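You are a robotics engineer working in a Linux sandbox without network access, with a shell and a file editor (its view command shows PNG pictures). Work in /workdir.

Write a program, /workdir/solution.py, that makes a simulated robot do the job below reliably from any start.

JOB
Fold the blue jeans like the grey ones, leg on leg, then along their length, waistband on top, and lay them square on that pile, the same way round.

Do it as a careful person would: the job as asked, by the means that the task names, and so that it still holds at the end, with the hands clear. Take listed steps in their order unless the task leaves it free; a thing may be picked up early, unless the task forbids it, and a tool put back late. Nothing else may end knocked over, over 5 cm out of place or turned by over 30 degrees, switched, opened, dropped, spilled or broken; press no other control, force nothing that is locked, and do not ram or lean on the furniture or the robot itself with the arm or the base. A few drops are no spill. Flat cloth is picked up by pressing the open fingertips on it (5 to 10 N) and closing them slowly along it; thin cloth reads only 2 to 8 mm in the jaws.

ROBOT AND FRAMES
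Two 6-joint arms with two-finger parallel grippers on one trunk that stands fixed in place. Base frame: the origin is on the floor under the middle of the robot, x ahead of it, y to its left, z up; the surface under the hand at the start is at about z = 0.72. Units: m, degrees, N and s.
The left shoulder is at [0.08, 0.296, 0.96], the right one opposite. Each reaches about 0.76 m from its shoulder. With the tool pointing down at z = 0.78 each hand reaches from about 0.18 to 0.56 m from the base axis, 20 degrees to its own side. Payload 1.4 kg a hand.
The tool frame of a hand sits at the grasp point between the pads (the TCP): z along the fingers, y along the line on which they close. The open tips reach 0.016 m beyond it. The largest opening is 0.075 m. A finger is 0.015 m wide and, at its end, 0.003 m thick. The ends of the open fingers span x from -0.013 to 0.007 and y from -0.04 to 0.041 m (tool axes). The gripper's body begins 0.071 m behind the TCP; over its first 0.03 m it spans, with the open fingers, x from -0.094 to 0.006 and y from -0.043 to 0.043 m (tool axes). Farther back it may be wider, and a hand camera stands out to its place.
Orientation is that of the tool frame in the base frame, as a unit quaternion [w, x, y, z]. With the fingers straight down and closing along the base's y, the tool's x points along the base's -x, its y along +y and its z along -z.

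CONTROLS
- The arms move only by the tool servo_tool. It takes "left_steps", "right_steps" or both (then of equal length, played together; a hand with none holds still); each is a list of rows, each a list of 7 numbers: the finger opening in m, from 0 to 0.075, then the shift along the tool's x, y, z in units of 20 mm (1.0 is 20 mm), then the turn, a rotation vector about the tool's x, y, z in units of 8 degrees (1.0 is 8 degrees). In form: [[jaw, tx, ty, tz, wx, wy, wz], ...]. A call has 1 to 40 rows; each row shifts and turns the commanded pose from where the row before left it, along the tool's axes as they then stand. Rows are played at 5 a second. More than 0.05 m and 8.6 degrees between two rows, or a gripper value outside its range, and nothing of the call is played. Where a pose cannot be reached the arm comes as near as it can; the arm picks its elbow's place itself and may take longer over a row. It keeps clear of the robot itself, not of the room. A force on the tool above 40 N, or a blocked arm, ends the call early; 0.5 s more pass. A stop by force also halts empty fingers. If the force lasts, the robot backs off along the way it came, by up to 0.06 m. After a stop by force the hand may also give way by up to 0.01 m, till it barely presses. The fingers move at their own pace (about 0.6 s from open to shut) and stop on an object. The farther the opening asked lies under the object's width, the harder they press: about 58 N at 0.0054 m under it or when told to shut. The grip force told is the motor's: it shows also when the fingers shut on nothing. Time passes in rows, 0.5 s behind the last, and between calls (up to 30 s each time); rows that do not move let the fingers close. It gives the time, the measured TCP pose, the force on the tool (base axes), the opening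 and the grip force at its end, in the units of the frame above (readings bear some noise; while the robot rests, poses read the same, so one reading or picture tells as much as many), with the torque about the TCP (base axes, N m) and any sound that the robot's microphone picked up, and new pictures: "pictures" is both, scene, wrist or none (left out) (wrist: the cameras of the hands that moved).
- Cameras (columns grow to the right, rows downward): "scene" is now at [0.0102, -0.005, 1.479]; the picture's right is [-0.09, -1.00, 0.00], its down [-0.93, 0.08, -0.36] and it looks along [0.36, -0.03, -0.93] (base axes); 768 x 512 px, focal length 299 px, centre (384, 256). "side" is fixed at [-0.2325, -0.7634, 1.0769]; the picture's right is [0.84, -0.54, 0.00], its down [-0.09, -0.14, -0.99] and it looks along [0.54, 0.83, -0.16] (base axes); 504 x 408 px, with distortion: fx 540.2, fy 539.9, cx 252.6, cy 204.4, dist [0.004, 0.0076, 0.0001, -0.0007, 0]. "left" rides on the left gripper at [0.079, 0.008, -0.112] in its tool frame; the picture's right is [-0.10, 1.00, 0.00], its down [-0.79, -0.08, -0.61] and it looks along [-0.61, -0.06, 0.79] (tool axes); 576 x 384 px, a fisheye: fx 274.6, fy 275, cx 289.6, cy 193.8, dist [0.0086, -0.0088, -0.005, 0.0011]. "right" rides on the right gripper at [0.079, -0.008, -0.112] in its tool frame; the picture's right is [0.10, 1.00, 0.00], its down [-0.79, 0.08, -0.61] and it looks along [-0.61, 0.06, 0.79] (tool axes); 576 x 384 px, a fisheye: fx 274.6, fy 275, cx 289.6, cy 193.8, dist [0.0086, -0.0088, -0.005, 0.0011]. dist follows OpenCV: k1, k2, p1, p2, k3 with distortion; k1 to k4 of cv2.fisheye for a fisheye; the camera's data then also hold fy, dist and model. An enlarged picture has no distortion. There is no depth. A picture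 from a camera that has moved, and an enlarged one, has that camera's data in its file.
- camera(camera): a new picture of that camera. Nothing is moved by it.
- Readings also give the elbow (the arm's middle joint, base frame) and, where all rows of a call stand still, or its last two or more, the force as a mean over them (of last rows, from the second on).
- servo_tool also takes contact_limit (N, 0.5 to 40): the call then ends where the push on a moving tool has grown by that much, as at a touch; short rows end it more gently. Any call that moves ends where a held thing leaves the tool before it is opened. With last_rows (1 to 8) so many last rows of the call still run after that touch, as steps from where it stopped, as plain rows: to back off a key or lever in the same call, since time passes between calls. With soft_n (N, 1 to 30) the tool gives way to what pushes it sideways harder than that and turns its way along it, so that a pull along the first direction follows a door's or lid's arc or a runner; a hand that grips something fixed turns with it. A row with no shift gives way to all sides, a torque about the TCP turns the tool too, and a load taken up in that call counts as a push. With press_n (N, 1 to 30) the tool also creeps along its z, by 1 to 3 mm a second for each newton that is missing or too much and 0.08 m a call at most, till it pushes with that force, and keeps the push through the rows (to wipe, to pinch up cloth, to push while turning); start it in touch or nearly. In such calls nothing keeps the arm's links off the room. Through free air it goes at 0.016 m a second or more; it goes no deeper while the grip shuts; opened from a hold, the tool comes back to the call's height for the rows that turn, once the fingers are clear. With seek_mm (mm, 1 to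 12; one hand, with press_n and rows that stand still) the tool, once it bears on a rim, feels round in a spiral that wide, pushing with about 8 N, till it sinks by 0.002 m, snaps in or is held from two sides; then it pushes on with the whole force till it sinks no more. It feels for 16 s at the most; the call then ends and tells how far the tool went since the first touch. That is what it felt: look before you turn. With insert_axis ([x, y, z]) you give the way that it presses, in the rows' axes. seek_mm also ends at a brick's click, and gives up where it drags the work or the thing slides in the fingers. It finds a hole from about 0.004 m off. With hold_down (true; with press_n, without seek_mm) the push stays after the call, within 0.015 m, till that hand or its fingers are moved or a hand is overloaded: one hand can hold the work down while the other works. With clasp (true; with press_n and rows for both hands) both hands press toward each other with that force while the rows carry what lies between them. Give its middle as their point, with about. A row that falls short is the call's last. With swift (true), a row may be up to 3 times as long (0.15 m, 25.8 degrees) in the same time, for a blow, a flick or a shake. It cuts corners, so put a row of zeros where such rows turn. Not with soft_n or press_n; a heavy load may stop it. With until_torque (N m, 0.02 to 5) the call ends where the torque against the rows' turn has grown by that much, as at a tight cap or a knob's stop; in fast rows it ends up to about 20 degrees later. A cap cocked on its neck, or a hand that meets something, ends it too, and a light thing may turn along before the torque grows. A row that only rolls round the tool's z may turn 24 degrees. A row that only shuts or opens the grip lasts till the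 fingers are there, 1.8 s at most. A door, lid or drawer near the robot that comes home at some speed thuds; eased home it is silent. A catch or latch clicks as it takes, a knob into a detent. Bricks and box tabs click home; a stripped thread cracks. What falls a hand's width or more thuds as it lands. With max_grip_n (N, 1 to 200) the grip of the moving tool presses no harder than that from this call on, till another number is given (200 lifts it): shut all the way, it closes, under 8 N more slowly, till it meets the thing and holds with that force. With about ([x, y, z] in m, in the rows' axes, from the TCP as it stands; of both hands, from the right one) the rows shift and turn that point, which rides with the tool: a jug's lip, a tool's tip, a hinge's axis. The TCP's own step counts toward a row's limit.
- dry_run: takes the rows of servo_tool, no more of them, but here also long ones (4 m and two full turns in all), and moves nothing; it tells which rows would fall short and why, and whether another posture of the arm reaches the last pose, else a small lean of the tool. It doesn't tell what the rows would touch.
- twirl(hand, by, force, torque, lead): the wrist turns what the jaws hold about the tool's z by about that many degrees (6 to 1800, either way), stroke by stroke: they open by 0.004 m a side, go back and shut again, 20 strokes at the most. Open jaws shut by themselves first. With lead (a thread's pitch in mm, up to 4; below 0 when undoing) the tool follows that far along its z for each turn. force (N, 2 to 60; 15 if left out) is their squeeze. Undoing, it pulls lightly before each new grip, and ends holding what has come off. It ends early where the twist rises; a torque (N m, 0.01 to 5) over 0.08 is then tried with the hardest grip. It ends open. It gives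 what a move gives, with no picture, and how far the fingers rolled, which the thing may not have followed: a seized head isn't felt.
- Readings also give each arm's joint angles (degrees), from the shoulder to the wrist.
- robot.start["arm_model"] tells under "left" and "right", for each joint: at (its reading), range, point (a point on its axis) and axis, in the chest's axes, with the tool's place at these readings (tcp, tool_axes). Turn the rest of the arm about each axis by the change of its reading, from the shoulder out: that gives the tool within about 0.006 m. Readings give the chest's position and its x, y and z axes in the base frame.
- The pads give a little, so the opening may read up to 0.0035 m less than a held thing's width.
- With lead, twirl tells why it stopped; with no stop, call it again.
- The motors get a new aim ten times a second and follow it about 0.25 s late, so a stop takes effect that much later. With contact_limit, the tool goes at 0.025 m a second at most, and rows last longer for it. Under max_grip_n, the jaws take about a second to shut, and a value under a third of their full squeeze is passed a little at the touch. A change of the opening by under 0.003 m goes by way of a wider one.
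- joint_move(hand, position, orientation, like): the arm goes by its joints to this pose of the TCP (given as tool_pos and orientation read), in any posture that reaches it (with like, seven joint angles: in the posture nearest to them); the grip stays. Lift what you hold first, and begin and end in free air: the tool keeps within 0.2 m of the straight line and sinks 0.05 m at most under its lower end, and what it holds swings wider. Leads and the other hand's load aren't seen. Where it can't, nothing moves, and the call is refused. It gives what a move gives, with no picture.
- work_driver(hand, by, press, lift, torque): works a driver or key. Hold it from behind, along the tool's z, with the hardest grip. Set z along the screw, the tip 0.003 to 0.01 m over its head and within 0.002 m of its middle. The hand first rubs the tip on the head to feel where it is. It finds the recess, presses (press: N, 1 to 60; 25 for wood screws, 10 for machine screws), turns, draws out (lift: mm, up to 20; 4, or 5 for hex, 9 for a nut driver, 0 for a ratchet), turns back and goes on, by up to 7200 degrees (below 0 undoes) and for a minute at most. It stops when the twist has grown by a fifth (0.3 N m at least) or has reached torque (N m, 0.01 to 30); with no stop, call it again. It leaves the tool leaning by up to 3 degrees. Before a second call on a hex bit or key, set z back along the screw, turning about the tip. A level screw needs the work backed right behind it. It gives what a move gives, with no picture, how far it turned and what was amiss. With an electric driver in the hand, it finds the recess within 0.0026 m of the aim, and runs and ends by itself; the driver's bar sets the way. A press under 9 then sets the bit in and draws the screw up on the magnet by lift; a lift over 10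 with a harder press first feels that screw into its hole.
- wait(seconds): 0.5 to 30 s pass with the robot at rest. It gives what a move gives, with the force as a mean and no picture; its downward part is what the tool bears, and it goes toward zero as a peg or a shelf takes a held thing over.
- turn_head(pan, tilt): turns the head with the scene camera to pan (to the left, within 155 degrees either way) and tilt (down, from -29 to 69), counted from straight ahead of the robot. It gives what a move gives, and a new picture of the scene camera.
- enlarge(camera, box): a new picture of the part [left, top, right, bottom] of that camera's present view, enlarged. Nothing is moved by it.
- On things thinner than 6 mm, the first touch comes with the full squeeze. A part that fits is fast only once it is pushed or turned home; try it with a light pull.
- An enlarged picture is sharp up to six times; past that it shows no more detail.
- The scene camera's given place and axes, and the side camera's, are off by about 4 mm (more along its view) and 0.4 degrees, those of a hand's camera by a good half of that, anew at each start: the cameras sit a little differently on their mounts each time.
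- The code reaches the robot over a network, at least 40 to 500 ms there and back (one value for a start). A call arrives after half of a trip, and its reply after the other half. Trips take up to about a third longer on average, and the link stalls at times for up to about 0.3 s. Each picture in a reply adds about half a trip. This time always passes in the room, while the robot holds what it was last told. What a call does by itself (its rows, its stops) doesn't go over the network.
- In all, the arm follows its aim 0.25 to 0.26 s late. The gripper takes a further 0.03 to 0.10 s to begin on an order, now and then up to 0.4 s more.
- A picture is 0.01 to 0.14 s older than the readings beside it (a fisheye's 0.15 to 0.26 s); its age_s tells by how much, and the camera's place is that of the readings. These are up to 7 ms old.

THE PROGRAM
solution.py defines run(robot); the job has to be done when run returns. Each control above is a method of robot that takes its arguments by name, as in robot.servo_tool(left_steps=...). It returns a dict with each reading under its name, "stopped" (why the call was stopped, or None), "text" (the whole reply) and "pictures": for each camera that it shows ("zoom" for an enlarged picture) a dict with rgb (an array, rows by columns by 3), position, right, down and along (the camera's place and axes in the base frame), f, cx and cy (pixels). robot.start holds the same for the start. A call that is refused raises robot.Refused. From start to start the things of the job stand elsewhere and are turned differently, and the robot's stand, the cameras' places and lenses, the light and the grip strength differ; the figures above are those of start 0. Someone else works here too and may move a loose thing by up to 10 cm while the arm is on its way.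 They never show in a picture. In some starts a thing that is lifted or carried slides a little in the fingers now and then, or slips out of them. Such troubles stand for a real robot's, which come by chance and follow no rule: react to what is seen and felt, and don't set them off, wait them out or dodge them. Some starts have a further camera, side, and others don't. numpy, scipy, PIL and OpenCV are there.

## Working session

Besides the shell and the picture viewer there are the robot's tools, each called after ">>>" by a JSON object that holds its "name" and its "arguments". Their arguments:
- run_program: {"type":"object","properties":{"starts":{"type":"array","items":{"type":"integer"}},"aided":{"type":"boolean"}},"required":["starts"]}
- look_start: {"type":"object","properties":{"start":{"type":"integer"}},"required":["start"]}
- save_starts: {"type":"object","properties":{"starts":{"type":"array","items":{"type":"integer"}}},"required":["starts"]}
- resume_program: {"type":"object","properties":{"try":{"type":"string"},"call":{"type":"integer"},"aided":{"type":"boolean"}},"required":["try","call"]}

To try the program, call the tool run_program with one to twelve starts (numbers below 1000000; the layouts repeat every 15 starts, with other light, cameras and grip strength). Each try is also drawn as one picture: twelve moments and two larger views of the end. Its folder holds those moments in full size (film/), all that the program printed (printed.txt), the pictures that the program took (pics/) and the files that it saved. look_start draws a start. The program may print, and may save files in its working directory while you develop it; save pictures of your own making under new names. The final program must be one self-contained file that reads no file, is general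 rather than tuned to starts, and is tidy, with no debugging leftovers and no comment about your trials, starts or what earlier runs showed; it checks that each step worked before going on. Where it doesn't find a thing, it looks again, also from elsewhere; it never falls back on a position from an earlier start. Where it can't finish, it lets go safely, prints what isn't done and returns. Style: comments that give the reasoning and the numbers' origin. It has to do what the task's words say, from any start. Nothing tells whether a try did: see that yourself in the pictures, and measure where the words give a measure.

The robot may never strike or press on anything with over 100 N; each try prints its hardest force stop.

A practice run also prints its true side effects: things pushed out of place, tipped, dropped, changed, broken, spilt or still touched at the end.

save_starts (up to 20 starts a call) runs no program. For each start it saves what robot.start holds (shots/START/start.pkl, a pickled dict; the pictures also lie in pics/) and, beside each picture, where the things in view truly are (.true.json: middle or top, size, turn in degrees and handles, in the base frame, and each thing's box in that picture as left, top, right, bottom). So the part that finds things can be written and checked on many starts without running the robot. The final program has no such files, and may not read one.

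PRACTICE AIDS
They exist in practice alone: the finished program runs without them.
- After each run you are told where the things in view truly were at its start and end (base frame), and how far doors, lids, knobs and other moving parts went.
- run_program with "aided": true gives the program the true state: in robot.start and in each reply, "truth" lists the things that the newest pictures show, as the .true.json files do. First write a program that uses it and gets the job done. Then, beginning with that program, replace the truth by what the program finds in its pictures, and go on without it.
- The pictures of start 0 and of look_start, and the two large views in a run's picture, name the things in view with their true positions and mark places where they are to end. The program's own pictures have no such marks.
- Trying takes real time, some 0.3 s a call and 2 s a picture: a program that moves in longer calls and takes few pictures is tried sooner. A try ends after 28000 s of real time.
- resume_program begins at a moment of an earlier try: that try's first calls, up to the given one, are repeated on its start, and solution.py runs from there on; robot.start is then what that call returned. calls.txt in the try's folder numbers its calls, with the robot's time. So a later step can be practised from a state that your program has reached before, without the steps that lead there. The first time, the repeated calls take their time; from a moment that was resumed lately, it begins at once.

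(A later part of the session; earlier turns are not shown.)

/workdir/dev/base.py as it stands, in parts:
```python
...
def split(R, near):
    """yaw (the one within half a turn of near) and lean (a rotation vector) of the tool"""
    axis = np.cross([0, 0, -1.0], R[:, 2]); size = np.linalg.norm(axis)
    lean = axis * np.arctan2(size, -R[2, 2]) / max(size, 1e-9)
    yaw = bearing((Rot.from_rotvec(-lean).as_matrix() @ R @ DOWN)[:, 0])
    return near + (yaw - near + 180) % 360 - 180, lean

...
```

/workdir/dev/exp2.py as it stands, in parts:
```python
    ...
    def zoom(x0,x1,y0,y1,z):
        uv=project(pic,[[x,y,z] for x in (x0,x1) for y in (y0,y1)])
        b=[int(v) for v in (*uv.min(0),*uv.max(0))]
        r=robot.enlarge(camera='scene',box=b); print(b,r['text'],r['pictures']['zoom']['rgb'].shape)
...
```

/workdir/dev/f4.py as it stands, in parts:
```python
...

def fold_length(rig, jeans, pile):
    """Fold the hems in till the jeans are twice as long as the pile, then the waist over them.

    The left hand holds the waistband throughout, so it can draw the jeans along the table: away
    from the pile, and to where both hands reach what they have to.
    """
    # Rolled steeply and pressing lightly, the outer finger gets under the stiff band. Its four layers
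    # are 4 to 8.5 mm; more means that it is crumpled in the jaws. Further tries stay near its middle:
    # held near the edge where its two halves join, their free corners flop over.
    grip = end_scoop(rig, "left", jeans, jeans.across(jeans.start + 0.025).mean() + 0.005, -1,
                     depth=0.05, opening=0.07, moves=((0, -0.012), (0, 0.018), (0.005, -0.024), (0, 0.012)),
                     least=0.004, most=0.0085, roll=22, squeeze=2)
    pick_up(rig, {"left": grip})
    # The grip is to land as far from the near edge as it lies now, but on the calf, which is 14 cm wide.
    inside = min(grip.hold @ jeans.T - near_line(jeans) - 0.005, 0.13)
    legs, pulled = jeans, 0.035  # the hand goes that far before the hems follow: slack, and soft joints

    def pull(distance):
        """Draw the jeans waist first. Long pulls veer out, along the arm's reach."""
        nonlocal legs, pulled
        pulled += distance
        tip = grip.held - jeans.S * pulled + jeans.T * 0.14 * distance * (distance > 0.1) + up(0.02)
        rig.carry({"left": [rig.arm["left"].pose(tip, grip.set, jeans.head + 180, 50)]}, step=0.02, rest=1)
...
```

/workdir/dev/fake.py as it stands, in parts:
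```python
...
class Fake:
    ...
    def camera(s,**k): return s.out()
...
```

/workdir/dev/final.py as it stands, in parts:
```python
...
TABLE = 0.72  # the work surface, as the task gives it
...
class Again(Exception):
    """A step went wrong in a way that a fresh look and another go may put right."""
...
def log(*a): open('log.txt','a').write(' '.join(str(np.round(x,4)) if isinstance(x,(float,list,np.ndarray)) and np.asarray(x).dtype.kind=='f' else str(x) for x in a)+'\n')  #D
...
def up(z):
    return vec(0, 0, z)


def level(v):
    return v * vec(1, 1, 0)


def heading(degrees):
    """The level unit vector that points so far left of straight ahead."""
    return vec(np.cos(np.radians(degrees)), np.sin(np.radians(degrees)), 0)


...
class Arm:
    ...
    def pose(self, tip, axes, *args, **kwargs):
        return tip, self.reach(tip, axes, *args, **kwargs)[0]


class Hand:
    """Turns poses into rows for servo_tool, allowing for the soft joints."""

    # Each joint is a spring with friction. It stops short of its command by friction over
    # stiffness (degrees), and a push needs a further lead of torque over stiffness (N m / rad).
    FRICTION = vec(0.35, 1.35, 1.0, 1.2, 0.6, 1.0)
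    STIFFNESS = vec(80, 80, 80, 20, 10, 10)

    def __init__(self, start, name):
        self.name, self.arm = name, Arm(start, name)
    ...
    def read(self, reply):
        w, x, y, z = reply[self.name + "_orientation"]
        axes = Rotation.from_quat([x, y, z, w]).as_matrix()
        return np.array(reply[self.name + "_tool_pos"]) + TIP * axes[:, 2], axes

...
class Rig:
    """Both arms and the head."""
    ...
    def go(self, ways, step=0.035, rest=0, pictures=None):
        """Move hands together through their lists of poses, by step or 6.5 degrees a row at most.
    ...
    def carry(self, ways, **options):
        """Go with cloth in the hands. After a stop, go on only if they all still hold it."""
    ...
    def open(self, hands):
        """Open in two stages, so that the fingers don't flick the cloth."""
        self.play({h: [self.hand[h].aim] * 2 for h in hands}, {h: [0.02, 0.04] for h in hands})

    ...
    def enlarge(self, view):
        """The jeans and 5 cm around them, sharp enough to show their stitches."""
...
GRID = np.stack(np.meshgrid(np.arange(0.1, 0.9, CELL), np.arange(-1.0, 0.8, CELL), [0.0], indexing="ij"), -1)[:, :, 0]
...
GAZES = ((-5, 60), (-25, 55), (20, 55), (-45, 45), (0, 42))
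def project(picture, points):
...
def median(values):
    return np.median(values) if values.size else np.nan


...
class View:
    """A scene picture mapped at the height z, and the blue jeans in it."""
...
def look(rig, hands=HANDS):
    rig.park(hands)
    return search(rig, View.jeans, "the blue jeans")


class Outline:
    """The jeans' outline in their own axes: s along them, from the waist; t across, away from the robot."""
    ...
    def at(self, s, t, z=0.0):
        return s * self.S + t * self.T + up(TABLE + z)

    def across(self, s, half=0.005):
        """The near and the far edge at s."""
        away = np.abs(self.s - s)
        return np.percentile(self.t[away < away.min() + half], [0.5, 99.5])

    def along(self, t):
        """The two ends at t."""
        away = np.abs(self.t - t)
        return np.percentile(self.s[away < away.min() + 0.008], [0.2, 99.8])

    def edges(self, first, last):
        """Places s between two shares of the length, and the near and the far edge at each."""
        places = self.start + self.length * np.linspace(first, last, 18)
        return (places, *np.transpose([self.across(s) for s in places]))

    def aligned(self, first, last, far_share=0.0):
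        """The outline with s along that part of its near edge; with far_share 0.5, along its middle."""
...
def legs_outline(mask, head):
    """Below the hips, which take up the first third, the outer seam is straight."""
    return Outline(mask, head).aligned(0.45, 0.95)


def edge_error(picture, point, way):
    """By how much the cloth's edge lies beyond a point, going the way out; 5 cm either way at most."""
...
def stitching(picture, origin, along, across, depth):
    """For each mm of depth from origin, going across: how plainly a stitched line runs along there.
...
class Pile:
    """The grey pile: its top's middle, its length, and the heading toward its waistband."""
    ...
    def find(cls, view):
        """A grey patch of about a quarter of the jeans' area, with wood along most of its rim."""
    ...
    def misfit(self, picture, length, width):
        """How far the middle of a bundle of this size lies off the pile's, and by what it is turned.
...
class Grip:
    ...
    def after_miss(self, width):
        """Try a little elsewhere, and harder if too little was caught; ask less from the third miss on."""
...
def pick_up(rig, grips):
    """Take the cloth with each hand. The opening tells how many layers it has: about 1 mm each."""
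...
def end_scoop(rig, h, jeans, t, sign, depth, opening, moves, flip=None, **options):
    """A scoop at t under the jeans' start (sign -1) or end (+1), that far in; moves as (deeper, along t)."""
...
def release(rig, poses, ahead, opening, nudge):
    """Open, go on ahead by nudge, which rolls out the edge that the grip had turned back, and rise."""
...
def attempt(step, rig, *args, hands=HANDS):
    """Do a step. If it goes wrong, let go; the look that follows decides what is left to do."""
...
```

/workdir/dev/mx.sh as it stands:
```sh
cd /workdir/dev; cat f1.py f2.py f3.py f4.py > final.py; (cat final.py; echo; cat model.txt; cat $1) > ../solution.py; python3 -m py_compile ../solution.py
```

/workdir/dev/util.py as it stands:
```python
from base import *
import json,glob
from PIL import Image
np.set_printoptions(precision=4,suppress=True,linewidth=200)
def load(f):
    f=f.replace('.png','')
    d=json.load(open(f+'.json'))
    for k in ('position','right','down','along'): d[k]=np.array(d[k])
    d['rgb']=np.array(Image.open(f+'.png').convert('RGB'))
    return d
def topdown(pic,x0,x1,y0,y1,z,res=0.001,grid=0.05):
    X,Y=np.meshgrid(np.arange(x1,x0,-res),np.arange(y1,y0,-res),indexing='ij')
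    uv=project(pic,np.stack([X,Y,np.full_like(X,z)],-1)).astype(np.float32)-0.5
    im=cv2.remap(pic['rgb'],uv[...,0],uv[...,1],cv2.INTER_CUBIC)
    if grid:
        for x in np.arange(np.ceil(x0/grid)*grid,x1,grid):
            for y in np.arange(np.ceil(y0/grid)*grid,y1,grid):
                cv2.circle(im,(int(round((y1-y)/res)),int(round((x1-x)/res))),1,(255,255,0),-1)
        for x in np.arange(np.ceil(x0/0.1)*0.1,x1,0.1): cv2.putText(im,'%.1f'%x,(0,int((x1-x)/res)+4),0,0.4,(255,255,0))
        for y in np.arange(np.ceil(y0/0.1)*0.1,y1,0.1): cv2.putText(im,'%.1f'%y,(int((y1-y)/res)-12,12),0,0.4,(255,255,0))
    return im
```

View /workdir/pics/m.png

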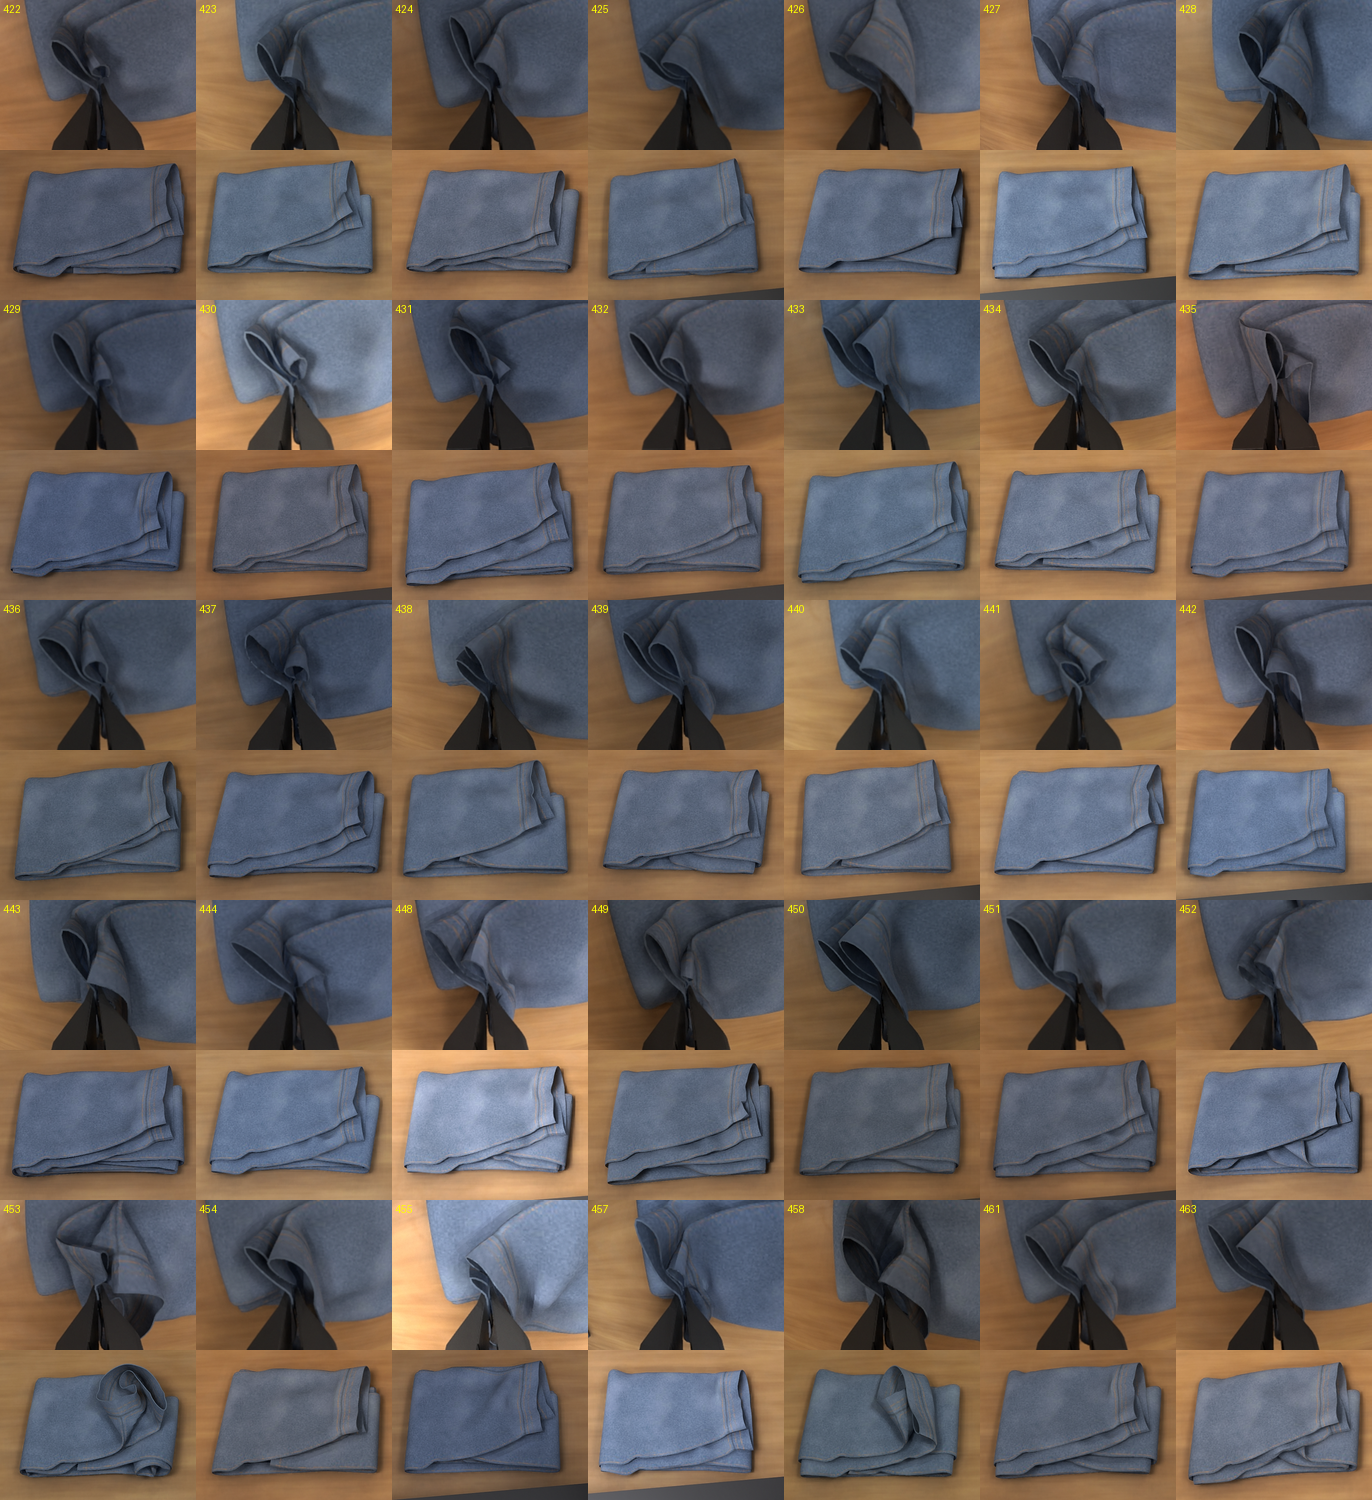

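```bash
cd /workdir/dev && python3 fin.py 075 && python3 -c "
from PIL import Image
a=Image.open('../pics/m.png'); a.resize((a.width*3//4,a.height*3//4),Image.LANCZOS).save('../pics/fin075.png')"; cat > tband.py <<'E'
import glob,sys,numpy as np
from util import load,cv2
import final as F
from multiprocessing import Pool
F.log=lambda *a:None
def one(d):
    zs=sorted(glob.glob(d+'/pics/*zoom.png'))
    try:
        z=zs[-2]; n=int(z.split('/')[-1][:3]); v=F.View(load(d+'/pics/%03d_scene.png'%(n-1))); p=load(z)
        b=F.Outline(v.blue,-95).aligned(0.15,0.85)
        if b.length>0.4: return ''
        far=b.across(b.end-0.07)[1]; out=[]
        for ins in (0.04,0.07):
            o=b.at(b.end+0.02,far-ins,0.027)
            lines=F.stitching(p,o,b.T,-b.S,0.11)
            loose=cv2.dilate(lines[None],np.ones((1,7)))[0]; sc=np.minimum(lines[14:],loose[:-14])
            out.append('%.3f@%d'%(sc.max(),sc.argmax()-20))
        return d[-3:]+' '+' '.join(out)
    except Exception as e: return d[-3:]+' '+repr(e)[:30]
ds=sorted(sum([glob.glob(f'../runs/{r}_*') for r in sys.argv[1:]],[]))
with Pool(4) as P: r=P.map(one,ds)
for i in range(0,len(r),4): print(' | '.join(r[i:i+4]))
E
python3 tband.py 052 054 060 065 066 074 075; ls ../runs/075_start458/pics | grep png | tr '\n' ' '; cat ../runs/075_start458/calls.txt | tr '\n' ';' | sed 's/servo_tool//g'
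```

```text
358 0.136@32 0.105@36 | 359 0.076@59 0.117@61 | 360 0.088@46 0.091@44 | 361 0.165@36 0.111@38
362 0.086@43 0.104@43 | 363 0.072@41 0.084@39 | 364 0.159@45 0.163@44 | 365 0.177@42 0.185@40
366 0.081@51 0.087@46 | 367 0.120@41 0.167@41 | 368 0.086@32 0.091@35 | 369 0.184@38 0.133@43
370 0.190@46 0.180@46 | 371 0.062@37 0.087@38 | 372 0.086@45 0.116@44 | 373 0.070@35 0.116@41
374 0.081@53 0.132@53 | 375 0.200@36 0.197@37 | 376 0.064@35 0.088@34 | 377 0.082@42 0.122@45
378 0.057@42 0.086@42 | 379 0.081@45 0.101@49 | 380 0.200@38 0.200@39 | 381 0.079@38 0.101@39
382 0.076@39 0.082@42 | 383 0.080@47 0.171@54 | 384 0.109@38 0.087@37 | 385 0.089@48 0.127@49
 | 389 0.077@45 0.096@47 | 390 0.063@52 0.088@50 | 391 0.114@39 0.139@41
392 0.088@43 0.104@46 | 396 0.070@28 0.132@41 | 405 0.082@46 0.095@45 | 406 0.172@34 0.119@36
388 0.050@42 0.089@42 | 407 0.091@72 0.096@68 | 408 0.120@47 0.158@47 | 409 0.076@62 0.155@63
410 0.200@35 0.198@35 | 411 0.071@49 0.082@52 | 413 0.083@39 0.064@43 | 416 0.074@52 0.120@53
417 0.098@48 0.081@48 | 418 0.093@45 0.140@42 | 420 0.075@48 0.097@49 | 421 0.186@34 0.171@39
422 0.075@38 0.083@39 | 423 0.095@56 0.151@58 | 424 0.076@41 0.099@57 | 425 0.190@45 0.193@43
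426 0.157@36 0.200@39 | 427 0.177@38 0.168@42 | 428 0.200@47 0.199@50 | 429 0.137@58 0.105@60
430 0.081@46 0.085@42 | 431 0.064@44 0.079@43 | 432 0.070@45 0.098@44 | 433 0.065@40 0.094@42
434 0.108@58 0.168@56 | 435 0.189@39 0.167@43 | 436 0.076@41 0.103@41 | 437 0.116@52 0.117@53
438 0.165@67 0.194@66 | 439 0.108@52 0.110@48 | 440 0.200@41 0.176@40 | 441 0.063@36 0.096@40
442 0.200@50 0.166@54 | 443 0.200@47 0.188@50 | 444 0.107@53 0.078@54 | 448 0.132@51 0.103@50
449 0.072@50 0.134@56 | 450 0.165@42 0.195@44 | 451 0.065@50 0.075@46 | 452 0.085@51 0.133@53
453 0.018@63 0.039@47 | 454 0.183@52 0.185@56 | 455 0.185@53 0.176@58 | 457 0.121@41 0.160@41
458 0.124@60 0.133@53 |  | 461 0.142@64 0.183@63 | 463 0.127@55 0.173@57
000_left.png 000_right.png 000_scene.png 000_side.png 002_scene.png 003_scene.png 004_scene.png 008_left.png 008_right.png 010_left.png 010_right.png 013_right.png 016_right.png 022_left.png 026_scene.png 037_scene.png 038_zoom.png 045_scene.png 046_zoom.png 053_scene.png 054_zoom.png 055_scene.png 058_left.png 061_left.png 066_scene.png 069_right.png 072_right.png 081_scene.png 082_left.png 087_scene.png 088_zoom.png 089_scene.png 092_right.png 095_right.png 101_right.png 103_right.png 108_scene.png 109_scene.png 112_scene.png 115_scene.png 116_zoom.png 1 4.5 s ;2 6.1 s turn_head;3 6.4 s camera;4 6.8 s camera;5 9.3 s ;6 12.7 s ;7 15.1 s ;8 17.0 s ;9 19.4 s ;10 21.3 s ;11 23.4 s ;12 25.1 s ;13 27.3 s ;14 30.4 s ;15 32.1 s ;16 33.4 s ;17 34.8 s ;18 37.1 s ;19 40.2 s ;20 41.9 s ;21 42.1 s camera;22 44.5 s ;23 48.8 s ;24 51.1 s ;25 52.6 s ;26 53.8 s ;27 56.4 s ;28 61.9 s ;29 62.1 s camera;30 62.4 s enlarge;31 65.0 s ;32 70.0 s ;33 74.0 s ;34 80.4 s ;35 80.5 s camera;36 80.9 s enlarge;37 83.6 s ;38 86.2 s ;39 90.2 s ;40 94.3 s ;41 94.5 s camera;42 94.8 s enlarge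;43 95.2 s camera;44 97.7 s ;45 99.8 s ;46 101.9 s ;47 103.5 s ;48 105.7 s ;49 109.5 s ;50 111.0 s ;51 112.7 s ;52 112.9 s camera;53 115.3 s ;54 117.7 s ;55 119.8 s ;56 121.2 s ;57 123.3 s ;58 126.8 s ;59 128.3 s ;60 133.7 s ;61 136.8 s ;62 142.7 s ;63 142.9 s camera;64 151.0 s ;65 153.9 s ;66 159.3 s ;67 159.4 s camera;68 159.8 s enlarge;69 160.2 s camera;70 162.7 s ;71 166.0 s ;72 168.1 s ;73 169.8 s ;74 171.8 s ;75 175.7 s ;76 177.2 s ;77 178.7 s ;78 179.8 s ;79 181.9 s ;80 183.7 s ;81 185.8 s ;82 189.6 s ;83 191.1 s ;84 194.7 s ;85 201.4 s ;86 206.7 s ;87 211.3 s ;88 213.3 s ;89 218.2 s ;90 220.7 s ;91 226.4 s ;92 226.6 s camera;93 227.0 s enlarge;numpy/_core/fromnumeric.py:3860: RuntimeWarning: Mean of empty slice.
  return _methods._mean(a, axis=axis, dtype=dtype,
numpy/_core/_methods.py:144: RuntimeWarning: invalid value encountered in scalar divide
  ret = ret.dtype.type(ret / rcount)
/workdir/dev/fin.py:10: RuntimeWarning: invalid value encountered in cast
  a=np.clip(a*(115/np.median(a[a>0])),0,255).astype(np.uint8)
```

View /workdir/pics/fin075.png

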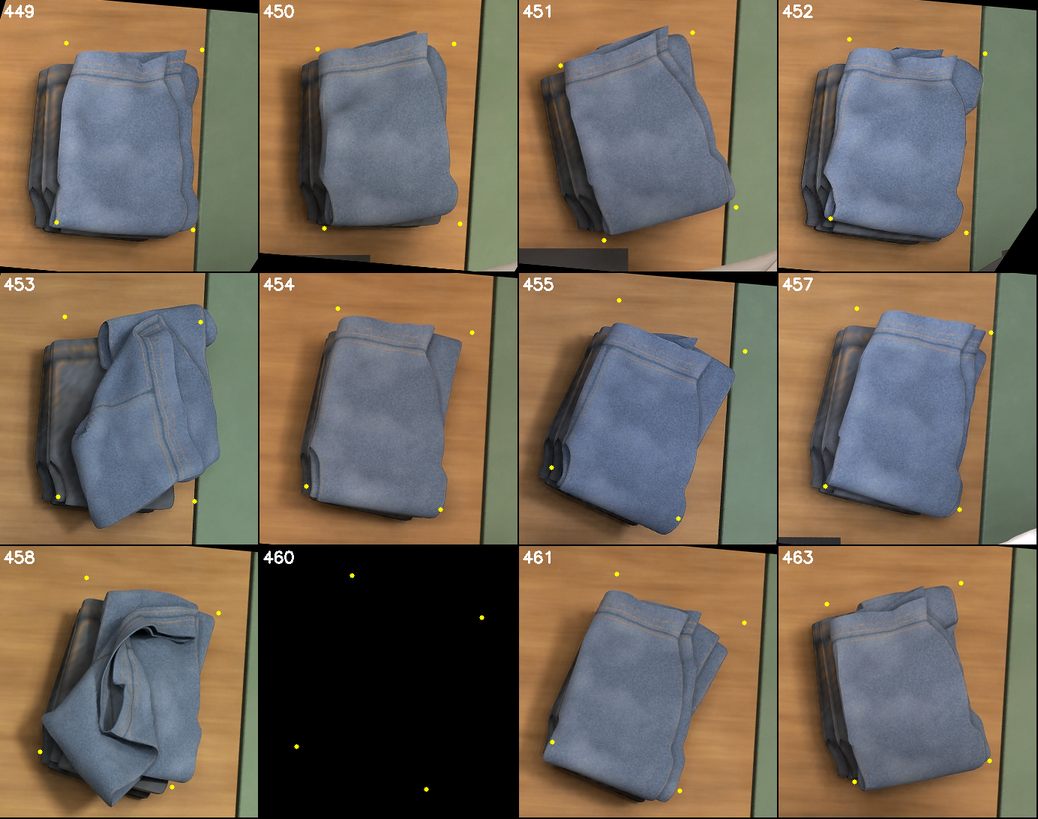

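```bash
cd /workdir/dev && python3 - <<'E'
s=open('f4.py').read()
s=s.replace('''def fold_length(rig, jeans, pile):''','''def check_waist_grip(rig, jeans, grip):
    """Let the waistband go again unless both its halves are in the jaws.

    The top half with a pleat in it is as thick as both, so the opening can't tell. Lift the band 6 cm
    toward the hems: that bares about as much table at its near corner, unless the lower half stays there.
    """
    low = rig.hand["left"].aim
    between, high = (rig.arm["left"].pose(grip.held + jeans.S * on + up(z), grip.set)
                     for on, z in ((0.02, 0.055), (0.06, 0.08)))
    rig.carry({"left": [between, high]}, step=0.025, rest=2, pictures="wrist")
    t = jeans.across(jeans.start + 0.025)[0] + 0.035
    corner = jeans.at(jeans.along(t)[0], t, 0.003) + grip.offset
    bared = -edge_error(rig.reply["pictures"]["left"], corner, -jeans.S)
    log('  waist bared %.4f' % bared, 'w', rig.width('left'), corner, jeans.S)  #D
    rig.carry({"left": [between, low]}, step=0.025)
    if bared < 0.03:
        rig.go({"left": [(grip.held + up(0.008), grip.set)]}, step=0.01)
        release(rig, {"left": rig.hand["left"].aim}, -jeans.S, 0.04, 0.03)
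        raise Again("only the top half of the waist is in the fingers")


def fold_length(rig, jeans, pile):''')
s=s.replace('''    pick_up(rig, {"left": grip})
''','''    pick_up(rig, {"left": grip})
    check_waist_grip(rig, jeans, grip)
''')
open('f4.py','w').write(s)
E
cat f1.py f2.py f3.py f4.py > final.py
python3 - <<'E'
import numpy as np,zlib,base64
from util import load
import final as F
M={}
for k,f,t in ((453,'049',100.7),(458,'053',111.0)):
    m=F.View(load(f'../runs/075_start{k}/pics/{f}_scene.png')).blue
    M[t]=base64.b64encode(zlib.compress(np.packbits(m).tobytes())).decode()
open('x5.py','w').write('''
import zlib,base64,types
M=%r
def run(robot):
    robot.start['arm_model']=MODEL
    rig=Rig(robot); rig.parked={'right'}; rig.gaze=GAZES[0]; rig.hand['left'].jaw=0
    b=M[min(M,key=lambda t:abs(t-robot.start['time']))]
    m=np.unpackbits(np.frombuffer(zlib.decompress(base64.b64decode(b)),np.uint8))[:GRID[...,0].size].reshape(GRID.shape[:2])>0
    jeans=legs_outline(m,-92); tip,axes=rig.hand['left'].aim
    grip=types.SimpleNamespace(held=level(tip)+up(TABLE+0.003),set=axes,offset=np.zeros(3))
    for i in range(3):
        if attempt(check_waist_grip,rig,jeans,grip): break
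        view=look(rig); rig.enlarge(view); jeans=legs_outline(view.blue,jeans.head)
        if i==2: break
        grip = end_scoop(rig, "left", jeans, jeans.across(jeans.start + 0.025).mean() + 0.005, -1,
                     depth=0.05, opening=0.07, moves=((0, -0.012), (0, 0.018), (0.005, -0.024), (0, 0.012)),
                     least=0.004, most=0.0085, roll=22, squeeze=2)
        pick_up(rig, {"left": grip})
    print(open('log.txt').read())
'''%M)
E
bash mx.sh x5.py
cat > tfin.py <<'E'
import glob,sys,numpy as np
from util import load,cv2
import final as F
F.log=lambda *a:None
def one(d):
    zs=sorted(glob.glob(d+'/pics/*zoom.png'))
    try:
        num=lambda z:int(z.split('/')[-1][:3]); sc=lambda n:load(d+'/pics/%03d_scene.png'%n)
        b=F.Outline(F.View(sc(num(zs[-2])-1)).blue,-95).aligned(0.15,0.85)
        pile=F.Pile.find(F.View(sc(num(zs[-2])+1)))
        width = np.median(np.ptp(b.edges(0.15, 0.6)[1:], axis=0))
        off,skew=pile.misfit(sc(num(zs[-1])-1),b.length,width); head=pile.head+skew
        end = pile.centre + off + F.heading(head) * b.length / 2 + F.up(F.TABLE + F.Pile.HEIGHT + 0.025)
        e0=b.at(b.end, b.across(b.end - 0.05).mean(), F.Pile.HEIGHT / 2)
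        out=[]
        for p,end,head in ((load(zs[-2]),e0,b.head),(load(zs[-1]),end,head)):
          for side in (-0.03,0,0.03):
            origin = end + F.heading(head + 90) * side + F.heading(head) * 0.05
            lines = F.stitching(p, origin, F.heading(head + 90), -F.heading(head), 0.16)
            loose = cv2.dilate(lines[None], np.ones((1, 7)))[0]
            out.append('%3d'%(1000*np.minimum(lines[14:], loose[:-14]).max()))
          out.append('/')
        return d[-3:]+': '+' '.join(out[:-1])
    except Exception as e: return d[-3:]+' '+repr(e)[:20]
ds=sorted(sum([glob.glob(f'../runs/{r}_*') for r in sys.argv[1:]],[]))
r=list(map(one,ds))
for i in range(0,len(r),4): print(' | '.join(r[i:i+4]))
E
(OMP_NUM_THREADS=1 nice python3 tfin.py 052 054 060 065 066 074 075 > tfin.txt 2>&1 &)
```

```text
(no output)
```

>>> {"name": "resume_program", "arguments": {"try": "075_start453", "call": 47}}

```text
start 453: the program ran to its end; ended at 104 s after 2 calls; force stops 0; side effects: jeans blue is still touched; picture: runs/076_start453/film.png
truly, at the start (base frame, m): blue jeans middle [0.487, 0.023, 0.724]
truly, at the end (base frame, m): blue jeans middle [0.374, 0.032, 0.727]; folded grey jeans middle [0.408, -0.523, 0.76], turned -92.0 degrees; folded grey jeans middle [0.416, -0.522, 0.733], turned -95.0 degrees
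  waist bared 0.0500 w 0.0038 [0.4132 0.3775 0.723 ] [-0.0835 -0.9965  0.    ]
```

```bash
cat /workdir/dev/tfin.txt; cd /workdir/dev; cat > sh.py <<'E'
from PIL import Image,ImageDraw
import glob,sys
fs=[f for f in sorted(glob.glob(f'/workdir/runs/{sys.argv[1]}*/pics/*.png')) if any(k in f.split('/')[-1] for k in sys.argv[2:])][:16]
w,h,c=345,230,4
S=Image.new('RGB',(w*c,h*((len(fs)+c-1)//c)))
for i,f in enumerate(fs):
    im=Image.open(f).convert('RGB'); k=min(w/im.width,h/im.height); im=im.resize((int(im.width*k),int(im.height*k)),Image.LANCZOS); ImageDraw.Draw(im).text((3,3),f.split('/')[-1],fill='yellow'); S.paste(im,(i%c*w,i//c*h))
S.save('/workdir/pics/m.png')
E
python3 sh.py 076 left zoom
```

```text
358: 159  81 150 / 135 138 183 | 359: 136 119  93 / 106 110 173 | 360:  60 138  92 / 151 179 194 | 361: 137 158  82 / 124 134 174
362:  30  96  95 / 122 150 190 | 363:  50 102  89 / 132 199 195 | 364:  39 124 156 /  53 165 181 | 365:  10 170 186 /  76 156 158
366:  88 137 100 / 155 145 139 | 367:  91 158 129 / 166 189 175 | 368: 104 152  94 / 125 136 159 | 369:  87 139 168 / 165 160 181
370:   9 165 177 /  68 162 168 | 371:  49 143  87 /  76 174 165 | 372:  38 126 105 / 168 158 164 | 373:  95 151  92 / 152 145 186
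374: 170 155 135 / 179 141 195 | 375:  50 184 197 / 144 179 186 | 376:  82 103  82 / 162 177 172 | 377:  60 103  88 / 143 176 187
378:  58 144  91 / 165 162 168 | 379:  82  95  83 / 143 140 163 | 380: 190 200 200 / 163 184 191 | 381:  86 127 105 / 152 141 198
382: 105 133  75 / 148 192 199 | 383: 131 181  95 / 132 121 160 | 384: 149  79 127 / 126 118 169 | 385:  52 155 125 /  49 161 142
388:  62   3   0 /   0   0   0 | 389:  86 133  88 / 117 174 181 | 390:  61 153  79 / 183 164 194 | 391:  76 131 150 / 144 146 190
392:  50 106  99 /  68 131 185 | 396:  28  95 132 / 162 187 192 | 405:  68 122 100 / 177 164 169 | 406:  76 136 120 / 174 170 185
388:  97  98  80 / 151 151 167 | 407:   7  76  89 /  51 143 147 | 408:  59 136 142 / 139 194 185 | 409:  10 113 151 / 109 142 148
410:  57 200 200 / 114 178 179 | 411:  65 109  92 / 166 144 182 | 413:  79  77  63 / 134 163 175 | 416:  67 137  87 / 118 150 181
417: 105 125  89 / 165 169 192 | 418:  71 130 127 / 160 170 175 | 420:  90 102  90 / 154 151 184 | 421:  57 145 162 / 161 152 199
422:  61  86  66 / 128 169 175 | 423:  32 124 147 /  88 169 173 | 424:  91  80  81 / 175 200 200 | 425:  43 163 181 /  58 154 158
426: 176 199 174 / 177 184 180 | 427: 100 158 194 / 149 193 194 | 428: 136 175 200 /  68 177 200 | 429: 109  96  91 /  38  41 166
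430:  82  87  83 / 135 170 170 | 431: 122 111  73 / 136 165 172 | 432:  74 104  76 / 181 179 200 | 433:  50 114 121 / 162 153 176
434:  93 170 122 /  99 178 196 | 435: 100 165 181 / 156 173 194 | 436:  61  96  84 / 155 154 162 | 437:  56  81 108 / 150 152 169
438:  65 182 192 / 127 169 171 | 439:  82 156 129 / 151 180 181 | 440:  46 178 175 /  70 161 180 | 441:  17 124  94 /  78 165 179
442: 112 136 190 / 151 159 166 | 443:  67 182 200 / 163 200 200 | 444: 136  98  82 / 106 138 171 | 448:  64 113 110 / 139 146 152
449:  74 141  93 / 104 165 198 | 450:  89 157 195 / 164 169 184 | 451:  46 111  72 / 163 139 150 | 452:  73 174 125 / 123 143 154
453:  13  29  39 /   5  26  22 | 454: 103 186 175 /  74 167 177 | 455: 150 177 187 / 161 183 189 | 457: 135 163 159 / 157 171 172
458:  27  52 142 / 146 143  45 | 460 FileNotFoundError(2, | 461:  58 151 184 /  63 144 158 | 463:  46 162 169 / 142 137 170
```

View /workdir/pics/m.png

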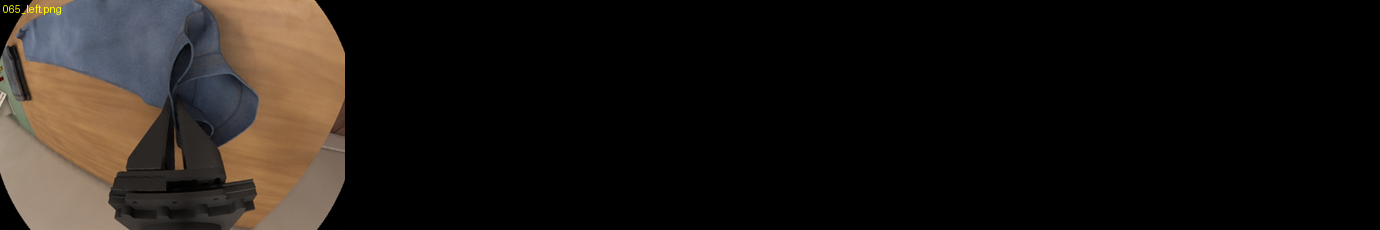

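```bash
cd /workdir/dev; python3 - <<'E'
from util import *
import final as F
p=load('../runs/076_start453/pics/065_left.png'); im=p['rgb'].copy()
c=np.array([0.4132,0.3775,0.723]); S=np.array([-0.0835,-0.9965,0]); T=np.array([0.9965,-0.0835,0])
print(p['position'])
for t in (-0.035,0,0.035,0.07,0.105):
  for s in (-0.03,0,0.03,0.06):
    u=F.project(p,c+T*t+S*s); cv2.circle(im,tuple(int(x) for x in u),3 if s==0 else 1,(255,255,0) if t else (255,0,0),-1)
a=Image.open('../runs/075_start453/pics/073_scene.png').crop((130,150,330,330)).resize((427,384),Image.LANCZOS)
b=Image.open('../runs/075_start458/pics/066_scene.png').crop((110,130,310,310)).resize((427,384),Image.LANCZOS)
Image.fromarray(np.hstack([im,np.array(a)[...,:3],np.array(b)[...,:3]])).save('../pics/m.png')
E
cd ../runs; for d in 052* 06[05]*; do [ -f $d/log.txt ] && echo "${d##*start} $(sed -n '/^pile/h;/^pile/!H;/  room/{x;p;q}' $d/log.txt | grep "  w \['left" | sed "s/.*\[0/0/; s/\].*//" | tr '\n' ' ') / $(grep '  gap' $d/log.txt | head -1 | sed 's/.* w //; s/ short.*//')"; done | tr '\n' ';'
```

```text
[0.3639 0.3306 0.9344]
358 0.0056  / 0.0056;359 0.0041  / 0.0042;360 0.006  / 0.006;361 0.0043  / 0.0043;362 0.0051  / 0.0041;363 0.004  / 0.004;364 0.0064  / 0.0038;365 0.004  / 0.0042;366 0.0048  / 0.0044;367 0.0061  / 0.0046;368 0.0049  / 0.0049;369 0.0043  / 0.0043;382 0.0048  / 0.0046;383 0.0062  / 0.006;384 0.0055  / 0.0056;385 0.0047  / 0.0044;388 0.0051  / 0.0051;389 0.0053  / 0.0054;390 0.0064  / 0.0066;391 0.0043  / 0.0045;392 0.0048  / 0.0048;396 0.0051  / 0.0049;405 0.0063  / 0.0067;406 0.0063  / 0.0042;388 0.0047  / 0.0048;407 0.0063  / 0.0048;408 0.0045  / 0.0045;409 0.0048  / 0.004;410 0.0036 0.004  / 0.004;411 0.0048  / 0.0044;413 0.0048  / 0.0046;416 0.0062  / 0.0064;417 0.0064  / 0.0065;418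 0.005  / 0.005;420 0.0044  / 0.0044;421 0.004  / 0.0043;
```

View /workdir/pics/m.png

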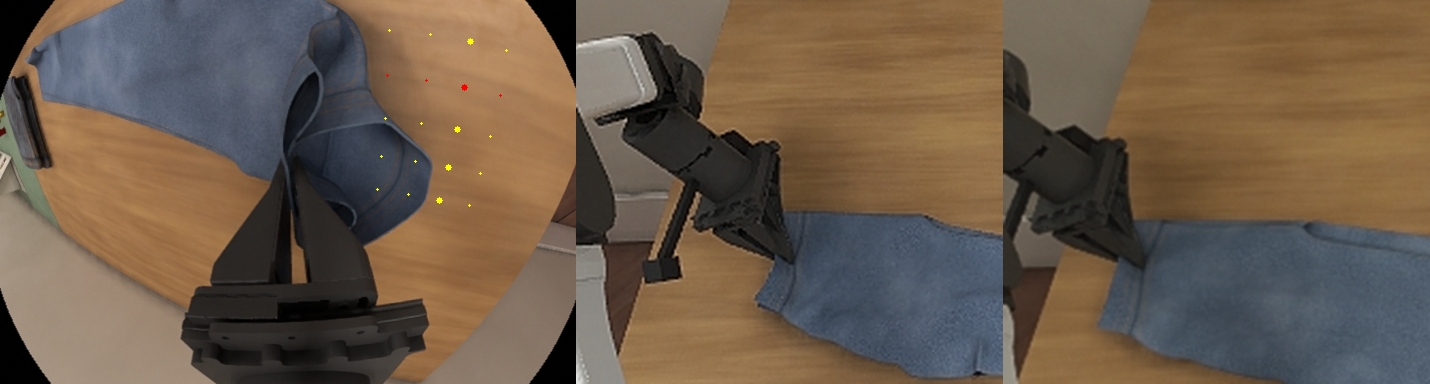

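```bash
cd /workdir/dev && python3 - <<'E'
s=open('f4.py').read()
a=s.index('def check_waist_grip'); b=s.index('def fold_length')
s=s[:a]+'''def whole_band_held(rig, jeans, grip):
    """Whether the waistband's lowest layer is in the jaws too.

    Three layers with a pleat are as thick as four, so the opening can't tell. Lifting the band 6 cm
    toward the hems bares at least as much table, unless a layer stays behind as an open loop.
    """
    low = rig.hand["left"].aim
    between, high = (rig.arm["left"].pose(grip.held + jeans.S * on + up(z), grip.set)
                     for on, z in ((0.02, 0.055), (0.06, 0.08)))
    rig.carry({"left": [between, high]}, step=0.025, rest=2, pictures="wrist")
    limit = grip.edges[0][0] + grip.offset + 0.045 * jeans.S
    loop = max(edge_error(rig.reply["pictures"]["left"], limit + aside * jeans.T, -jeans.S)
               for aside in (-0.03, 0, 0.025))
    log('  waist loop %.4f' % loop, 'w', rig.width('left'), limit, jeans.S)  #D
    rig.carry({"left": [between, low]}, step=0.025)
    return loop < 0


def take_waistband(rig, jeans):
    """Scoop up the waistband with the left hand. A layer left out would fall open in the fold."""
    # Rolled steeply and pressing lightly, the outer finger gets under the stiff band. Its four layers
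    # are 4 to 8.5 mm; more means that it is crumpled in the jaws. Further tries stay near its middle:
    # held near the edge where its two halves join, their free corners flop over.
    grip = end_scoop(rig, "left", jeans, jeans.across(jeans.start + 0.025).mean() + 0.005, -1,
                     depth=0.05, opening=0.07, moves=((0, -0.012), (0, 0.018), (0.005, -0.024), (0, 0.012)),
                     least=0.004, most=0.0085, roll=22, squeeze=2)
    pick_up(rig, {"left": grip})
    while not whole_band_held(rig, jeans, grip):
        pose = grip.held + up(0.008), grip.set
        rig.go({"left": [pose]}, step=0.01)
        release(rig, {"left": pose}, -jeans.S, 0.04, 0.03)
        if grip.misses >= 2:
            raise Again("the finger doesn't get under the whole waistband")
        grip.after_miss(0)
        pick_up(rig, {"left": grip})
    return grip


'''+s[b:]
a=s.index('    # Rolled steeply',s.index('def fold_length')); b=s.index('    # The grip is to land as far')
s=s[:a]+'    grip = take_waistband(rig, jeans)\n'+s[b:]
open('f4.py','w').write(s)
x=open('x5.py').read()
x=x[:x.index('    grip=types')]+'''    pose=(level(tip)+up(TABLE+0.011),axes); rig.go({"left":[pose]},step=0.01); release(rig, {"left": pose}, -jeans.S, 0.04, 0.03)
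    grip = end_scoop(rig, "left", jeans, jeans.across(jeans.start + 0.025).mean() + 0.005, -1,
                     depth=0.05, opening=0.07, moves=((0, -0.012), (0, 0.018), (0.005, -0.024), (0, 0.012)),
                     least=0.002, most=0.02, roll=22, squeeze=2)
    for i in range(4):
        pick_up(rig, {"left": grip})
        whole_band_held(rig,jeans,grip)
        pose = grip.held + up(0.008), grip.set
        rig.go({"left": [pose]}, step=0.01)
        release(rig, {"left": pose}, -jeans.S, 0.04, 0.03)
        grip.after_miss(0)
    robot.camera(camera='left')
    print(open('log.txt').read())
'''
open('x5.py','w').write(x)
E
bash mx.sh x5.py
```

```text
(no output)
```

>>> {"name": "resume_program", "arguments": {"try": "075_start453", "call": 47}}

```text
start 453: the program crashed; ended at 172 s after 36 calls; force stops 0; side effects: jeans blue is still touched; picture: runs/077_start453/film.png
truly, at the start (base frame, m): blue jeans middle [0.487, 0.023, 0.724]
truly, at the end (base frame, m): blue jeans middle [0.373, 0.032, 0.727]; folded grey jeans middle [0.408, -0.523, 0.76], turned -92.0 degrees; folded grey jeans middle [0.416, -0.522, 0.733], turned -95.0 degrees
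Traceback (most recent call last):
  File "solution.py", line 1428, in run
    pick_up(rig, {"left": grip})
    ~~~~~~~^^^^^^^^^^^^^^^^^^^^^
  File "solution.py", line 815, in pick_up
    raise Again("the fingers get no good grip on the cloth")
<run_path>.Again: the fingers get no good grip on the cloth
```

```bash
cd /workdir/dev; python3 sh.py 077 left zoom
```

```text
(no output)
```

View /workdir/pics/m.png

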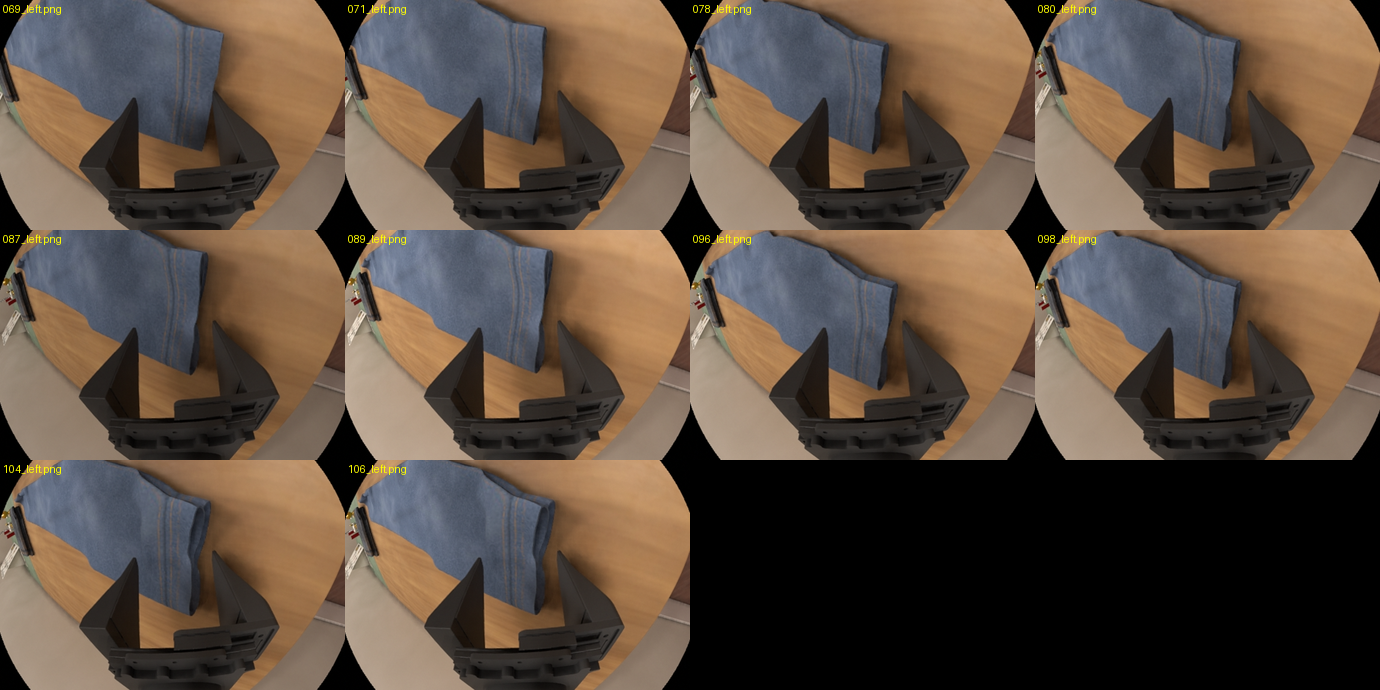

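```bash
cat /workdir/runs/077*/log.txt | cut -c1-200; grep -n "#D" /workdir/dev/f3.py | head -3; tail -37 /workdir/runs/077*/calls.txt | tr '\n' ';' | sed 's/servo_tool//g'; for s in 408 409 410 413; do sed -n '/^pile/h;/^pile/!H;/  room/{x;p;q}' /workdir/runs/065_start$s/log.txt | cut -c1-200| tail -n +2; done
```

```text
  settle l [0.022] F [2.  2.  1.8] trim 0.0
     high 0.0022 tq -0.00
  settle l [0.0005] F [-1.4 -1.1  2. ] trim 1.2
     high 0.0046 tq -0.02
  w ['left'] [0.] t 116.6
  MISS ['left']
  settle l [-0.005] F [0.5 0.1 2.7] trim 2.7
     high 0.0021 tq -0.08
  settle l [0.] F [2.  0.5 1.9] trim 4.8
     high 0.0030 tq -0.06
  w ['left'] [0.] t 130.3
  MISS ['left']
  settle l [0.0005] F [ 1.3 -0.4  2. ] trim 6.7
     high -0.0004 tq -0.07
  settle l [0.0005] F [ 1.1 -0.3  2.8] trim 7.0
     high 0.0003 tq -0.07
  w ['left'] [0.] t 144.0
  MISS ['left']
  settle l [-0.002] F [1.  0.3 2.6] trim 7.0
     high -0.0021 tq -0.09
  settle l [-0.0035] F [0.4 0.3 2.3] trim 7.0
     high -0.0018 tq -0.09
  w ['left'] [0.0016] t 157.7
  MISS ['left']
  settle l [-0.002] F [-2.2 -1.4  3. ] trim 7.0
     high -0.0041 tq -0.06
  settle l [-0.003] F [0.9 0.6 3.1] trim 7.0
     high -0.0030 tq -0.08
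  w ['left'] [0.0017] t 171.4
  MISS ['left']
37:        log('  settle', h[0], errors, 'F', reply[h + '_force'], 'trim %.1f' % self.trim)  #D
53:        log('     high %.4f' % high, 'tq %.2f' % np.dot(reply[h + '_ft_torque'], np.cross(self.way, up(1))))  #D
121:        log('  w', list(grips), [rig.width(h) for h in grips], 't', rig.reply['time'])  #D
47 100.7 s ;48 101.7 s ;49 104.2 s ;50 105.3 s ;51 107.4 s ;52 109.3 s ;53 111.4 s ;54 115.1 s ;55 116.6 s ;56 117.9 s ;57 119.0 s ;58 121.2 s ;59 123.0 s ;60 125.1 s ;61 128.8 s ;62 130.3 s ;63 131.8 s ;64 133.0 s ;65 135.1 s ;66 136.8 s ;67 138.9 s ;68 142.5 s ;69 144.0 s ;70 145.6 s ;71 146.7 s ;72 148.8 s ;73 150.4 s ;74 152.6 s ;75 156.2 s ;76 157.7 s ;77 159.2 s ;78 160.3 s ;79 162.5 s ;80 164.1 s ;81 166.2 s ;82 169.9 s ;83 171.4 s ;  settle l [0.0065] F [-1.4 -0.3  5.3] trim 0.0
     high -0.0061 tq 0.10
  settle l [0.0015] F [ 0.3 -0.6  6.8] trim 0.0
     high -0.0061 tq 0.12
  w ['left'] [0.0045] t 147.7
  room 0.100
  settle l [-0.007] F [-3.9 -1.8  5.4] trim 0.0
     high -0.0031 tq 0.10
  settle l [-0.002] F [-3.7 -0.7  5.9] trim 0.0
     high -0.0029 tq 0.07
  w ['left'] [0.0048] t 89.0
  room 0.066
  settle l [0.0065] F [0.1 1.1 6.7] trim 0.0
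     high -0.0060 tq 0.09
  settle l [0.004] F [ 0.3 -0.2  4.7] trim 0.1
     high -0.0058 tq 0.06
  w ['left'] [0.0036] t 124.0
  MISS ['left']
  settle l [0.004] F [2.4 0.8 6. ] trim 0.5
     high -0.0057 tq 0.06
  w ['left'] [0.004] t 133.6
  room 0.064
  settle l [0.001] F [1.2 1.1 6.1] trim 0.0
     high -0.0074 tq 0.24
  w ['left'] [0.0048] t 87.3
  room 0.051
```

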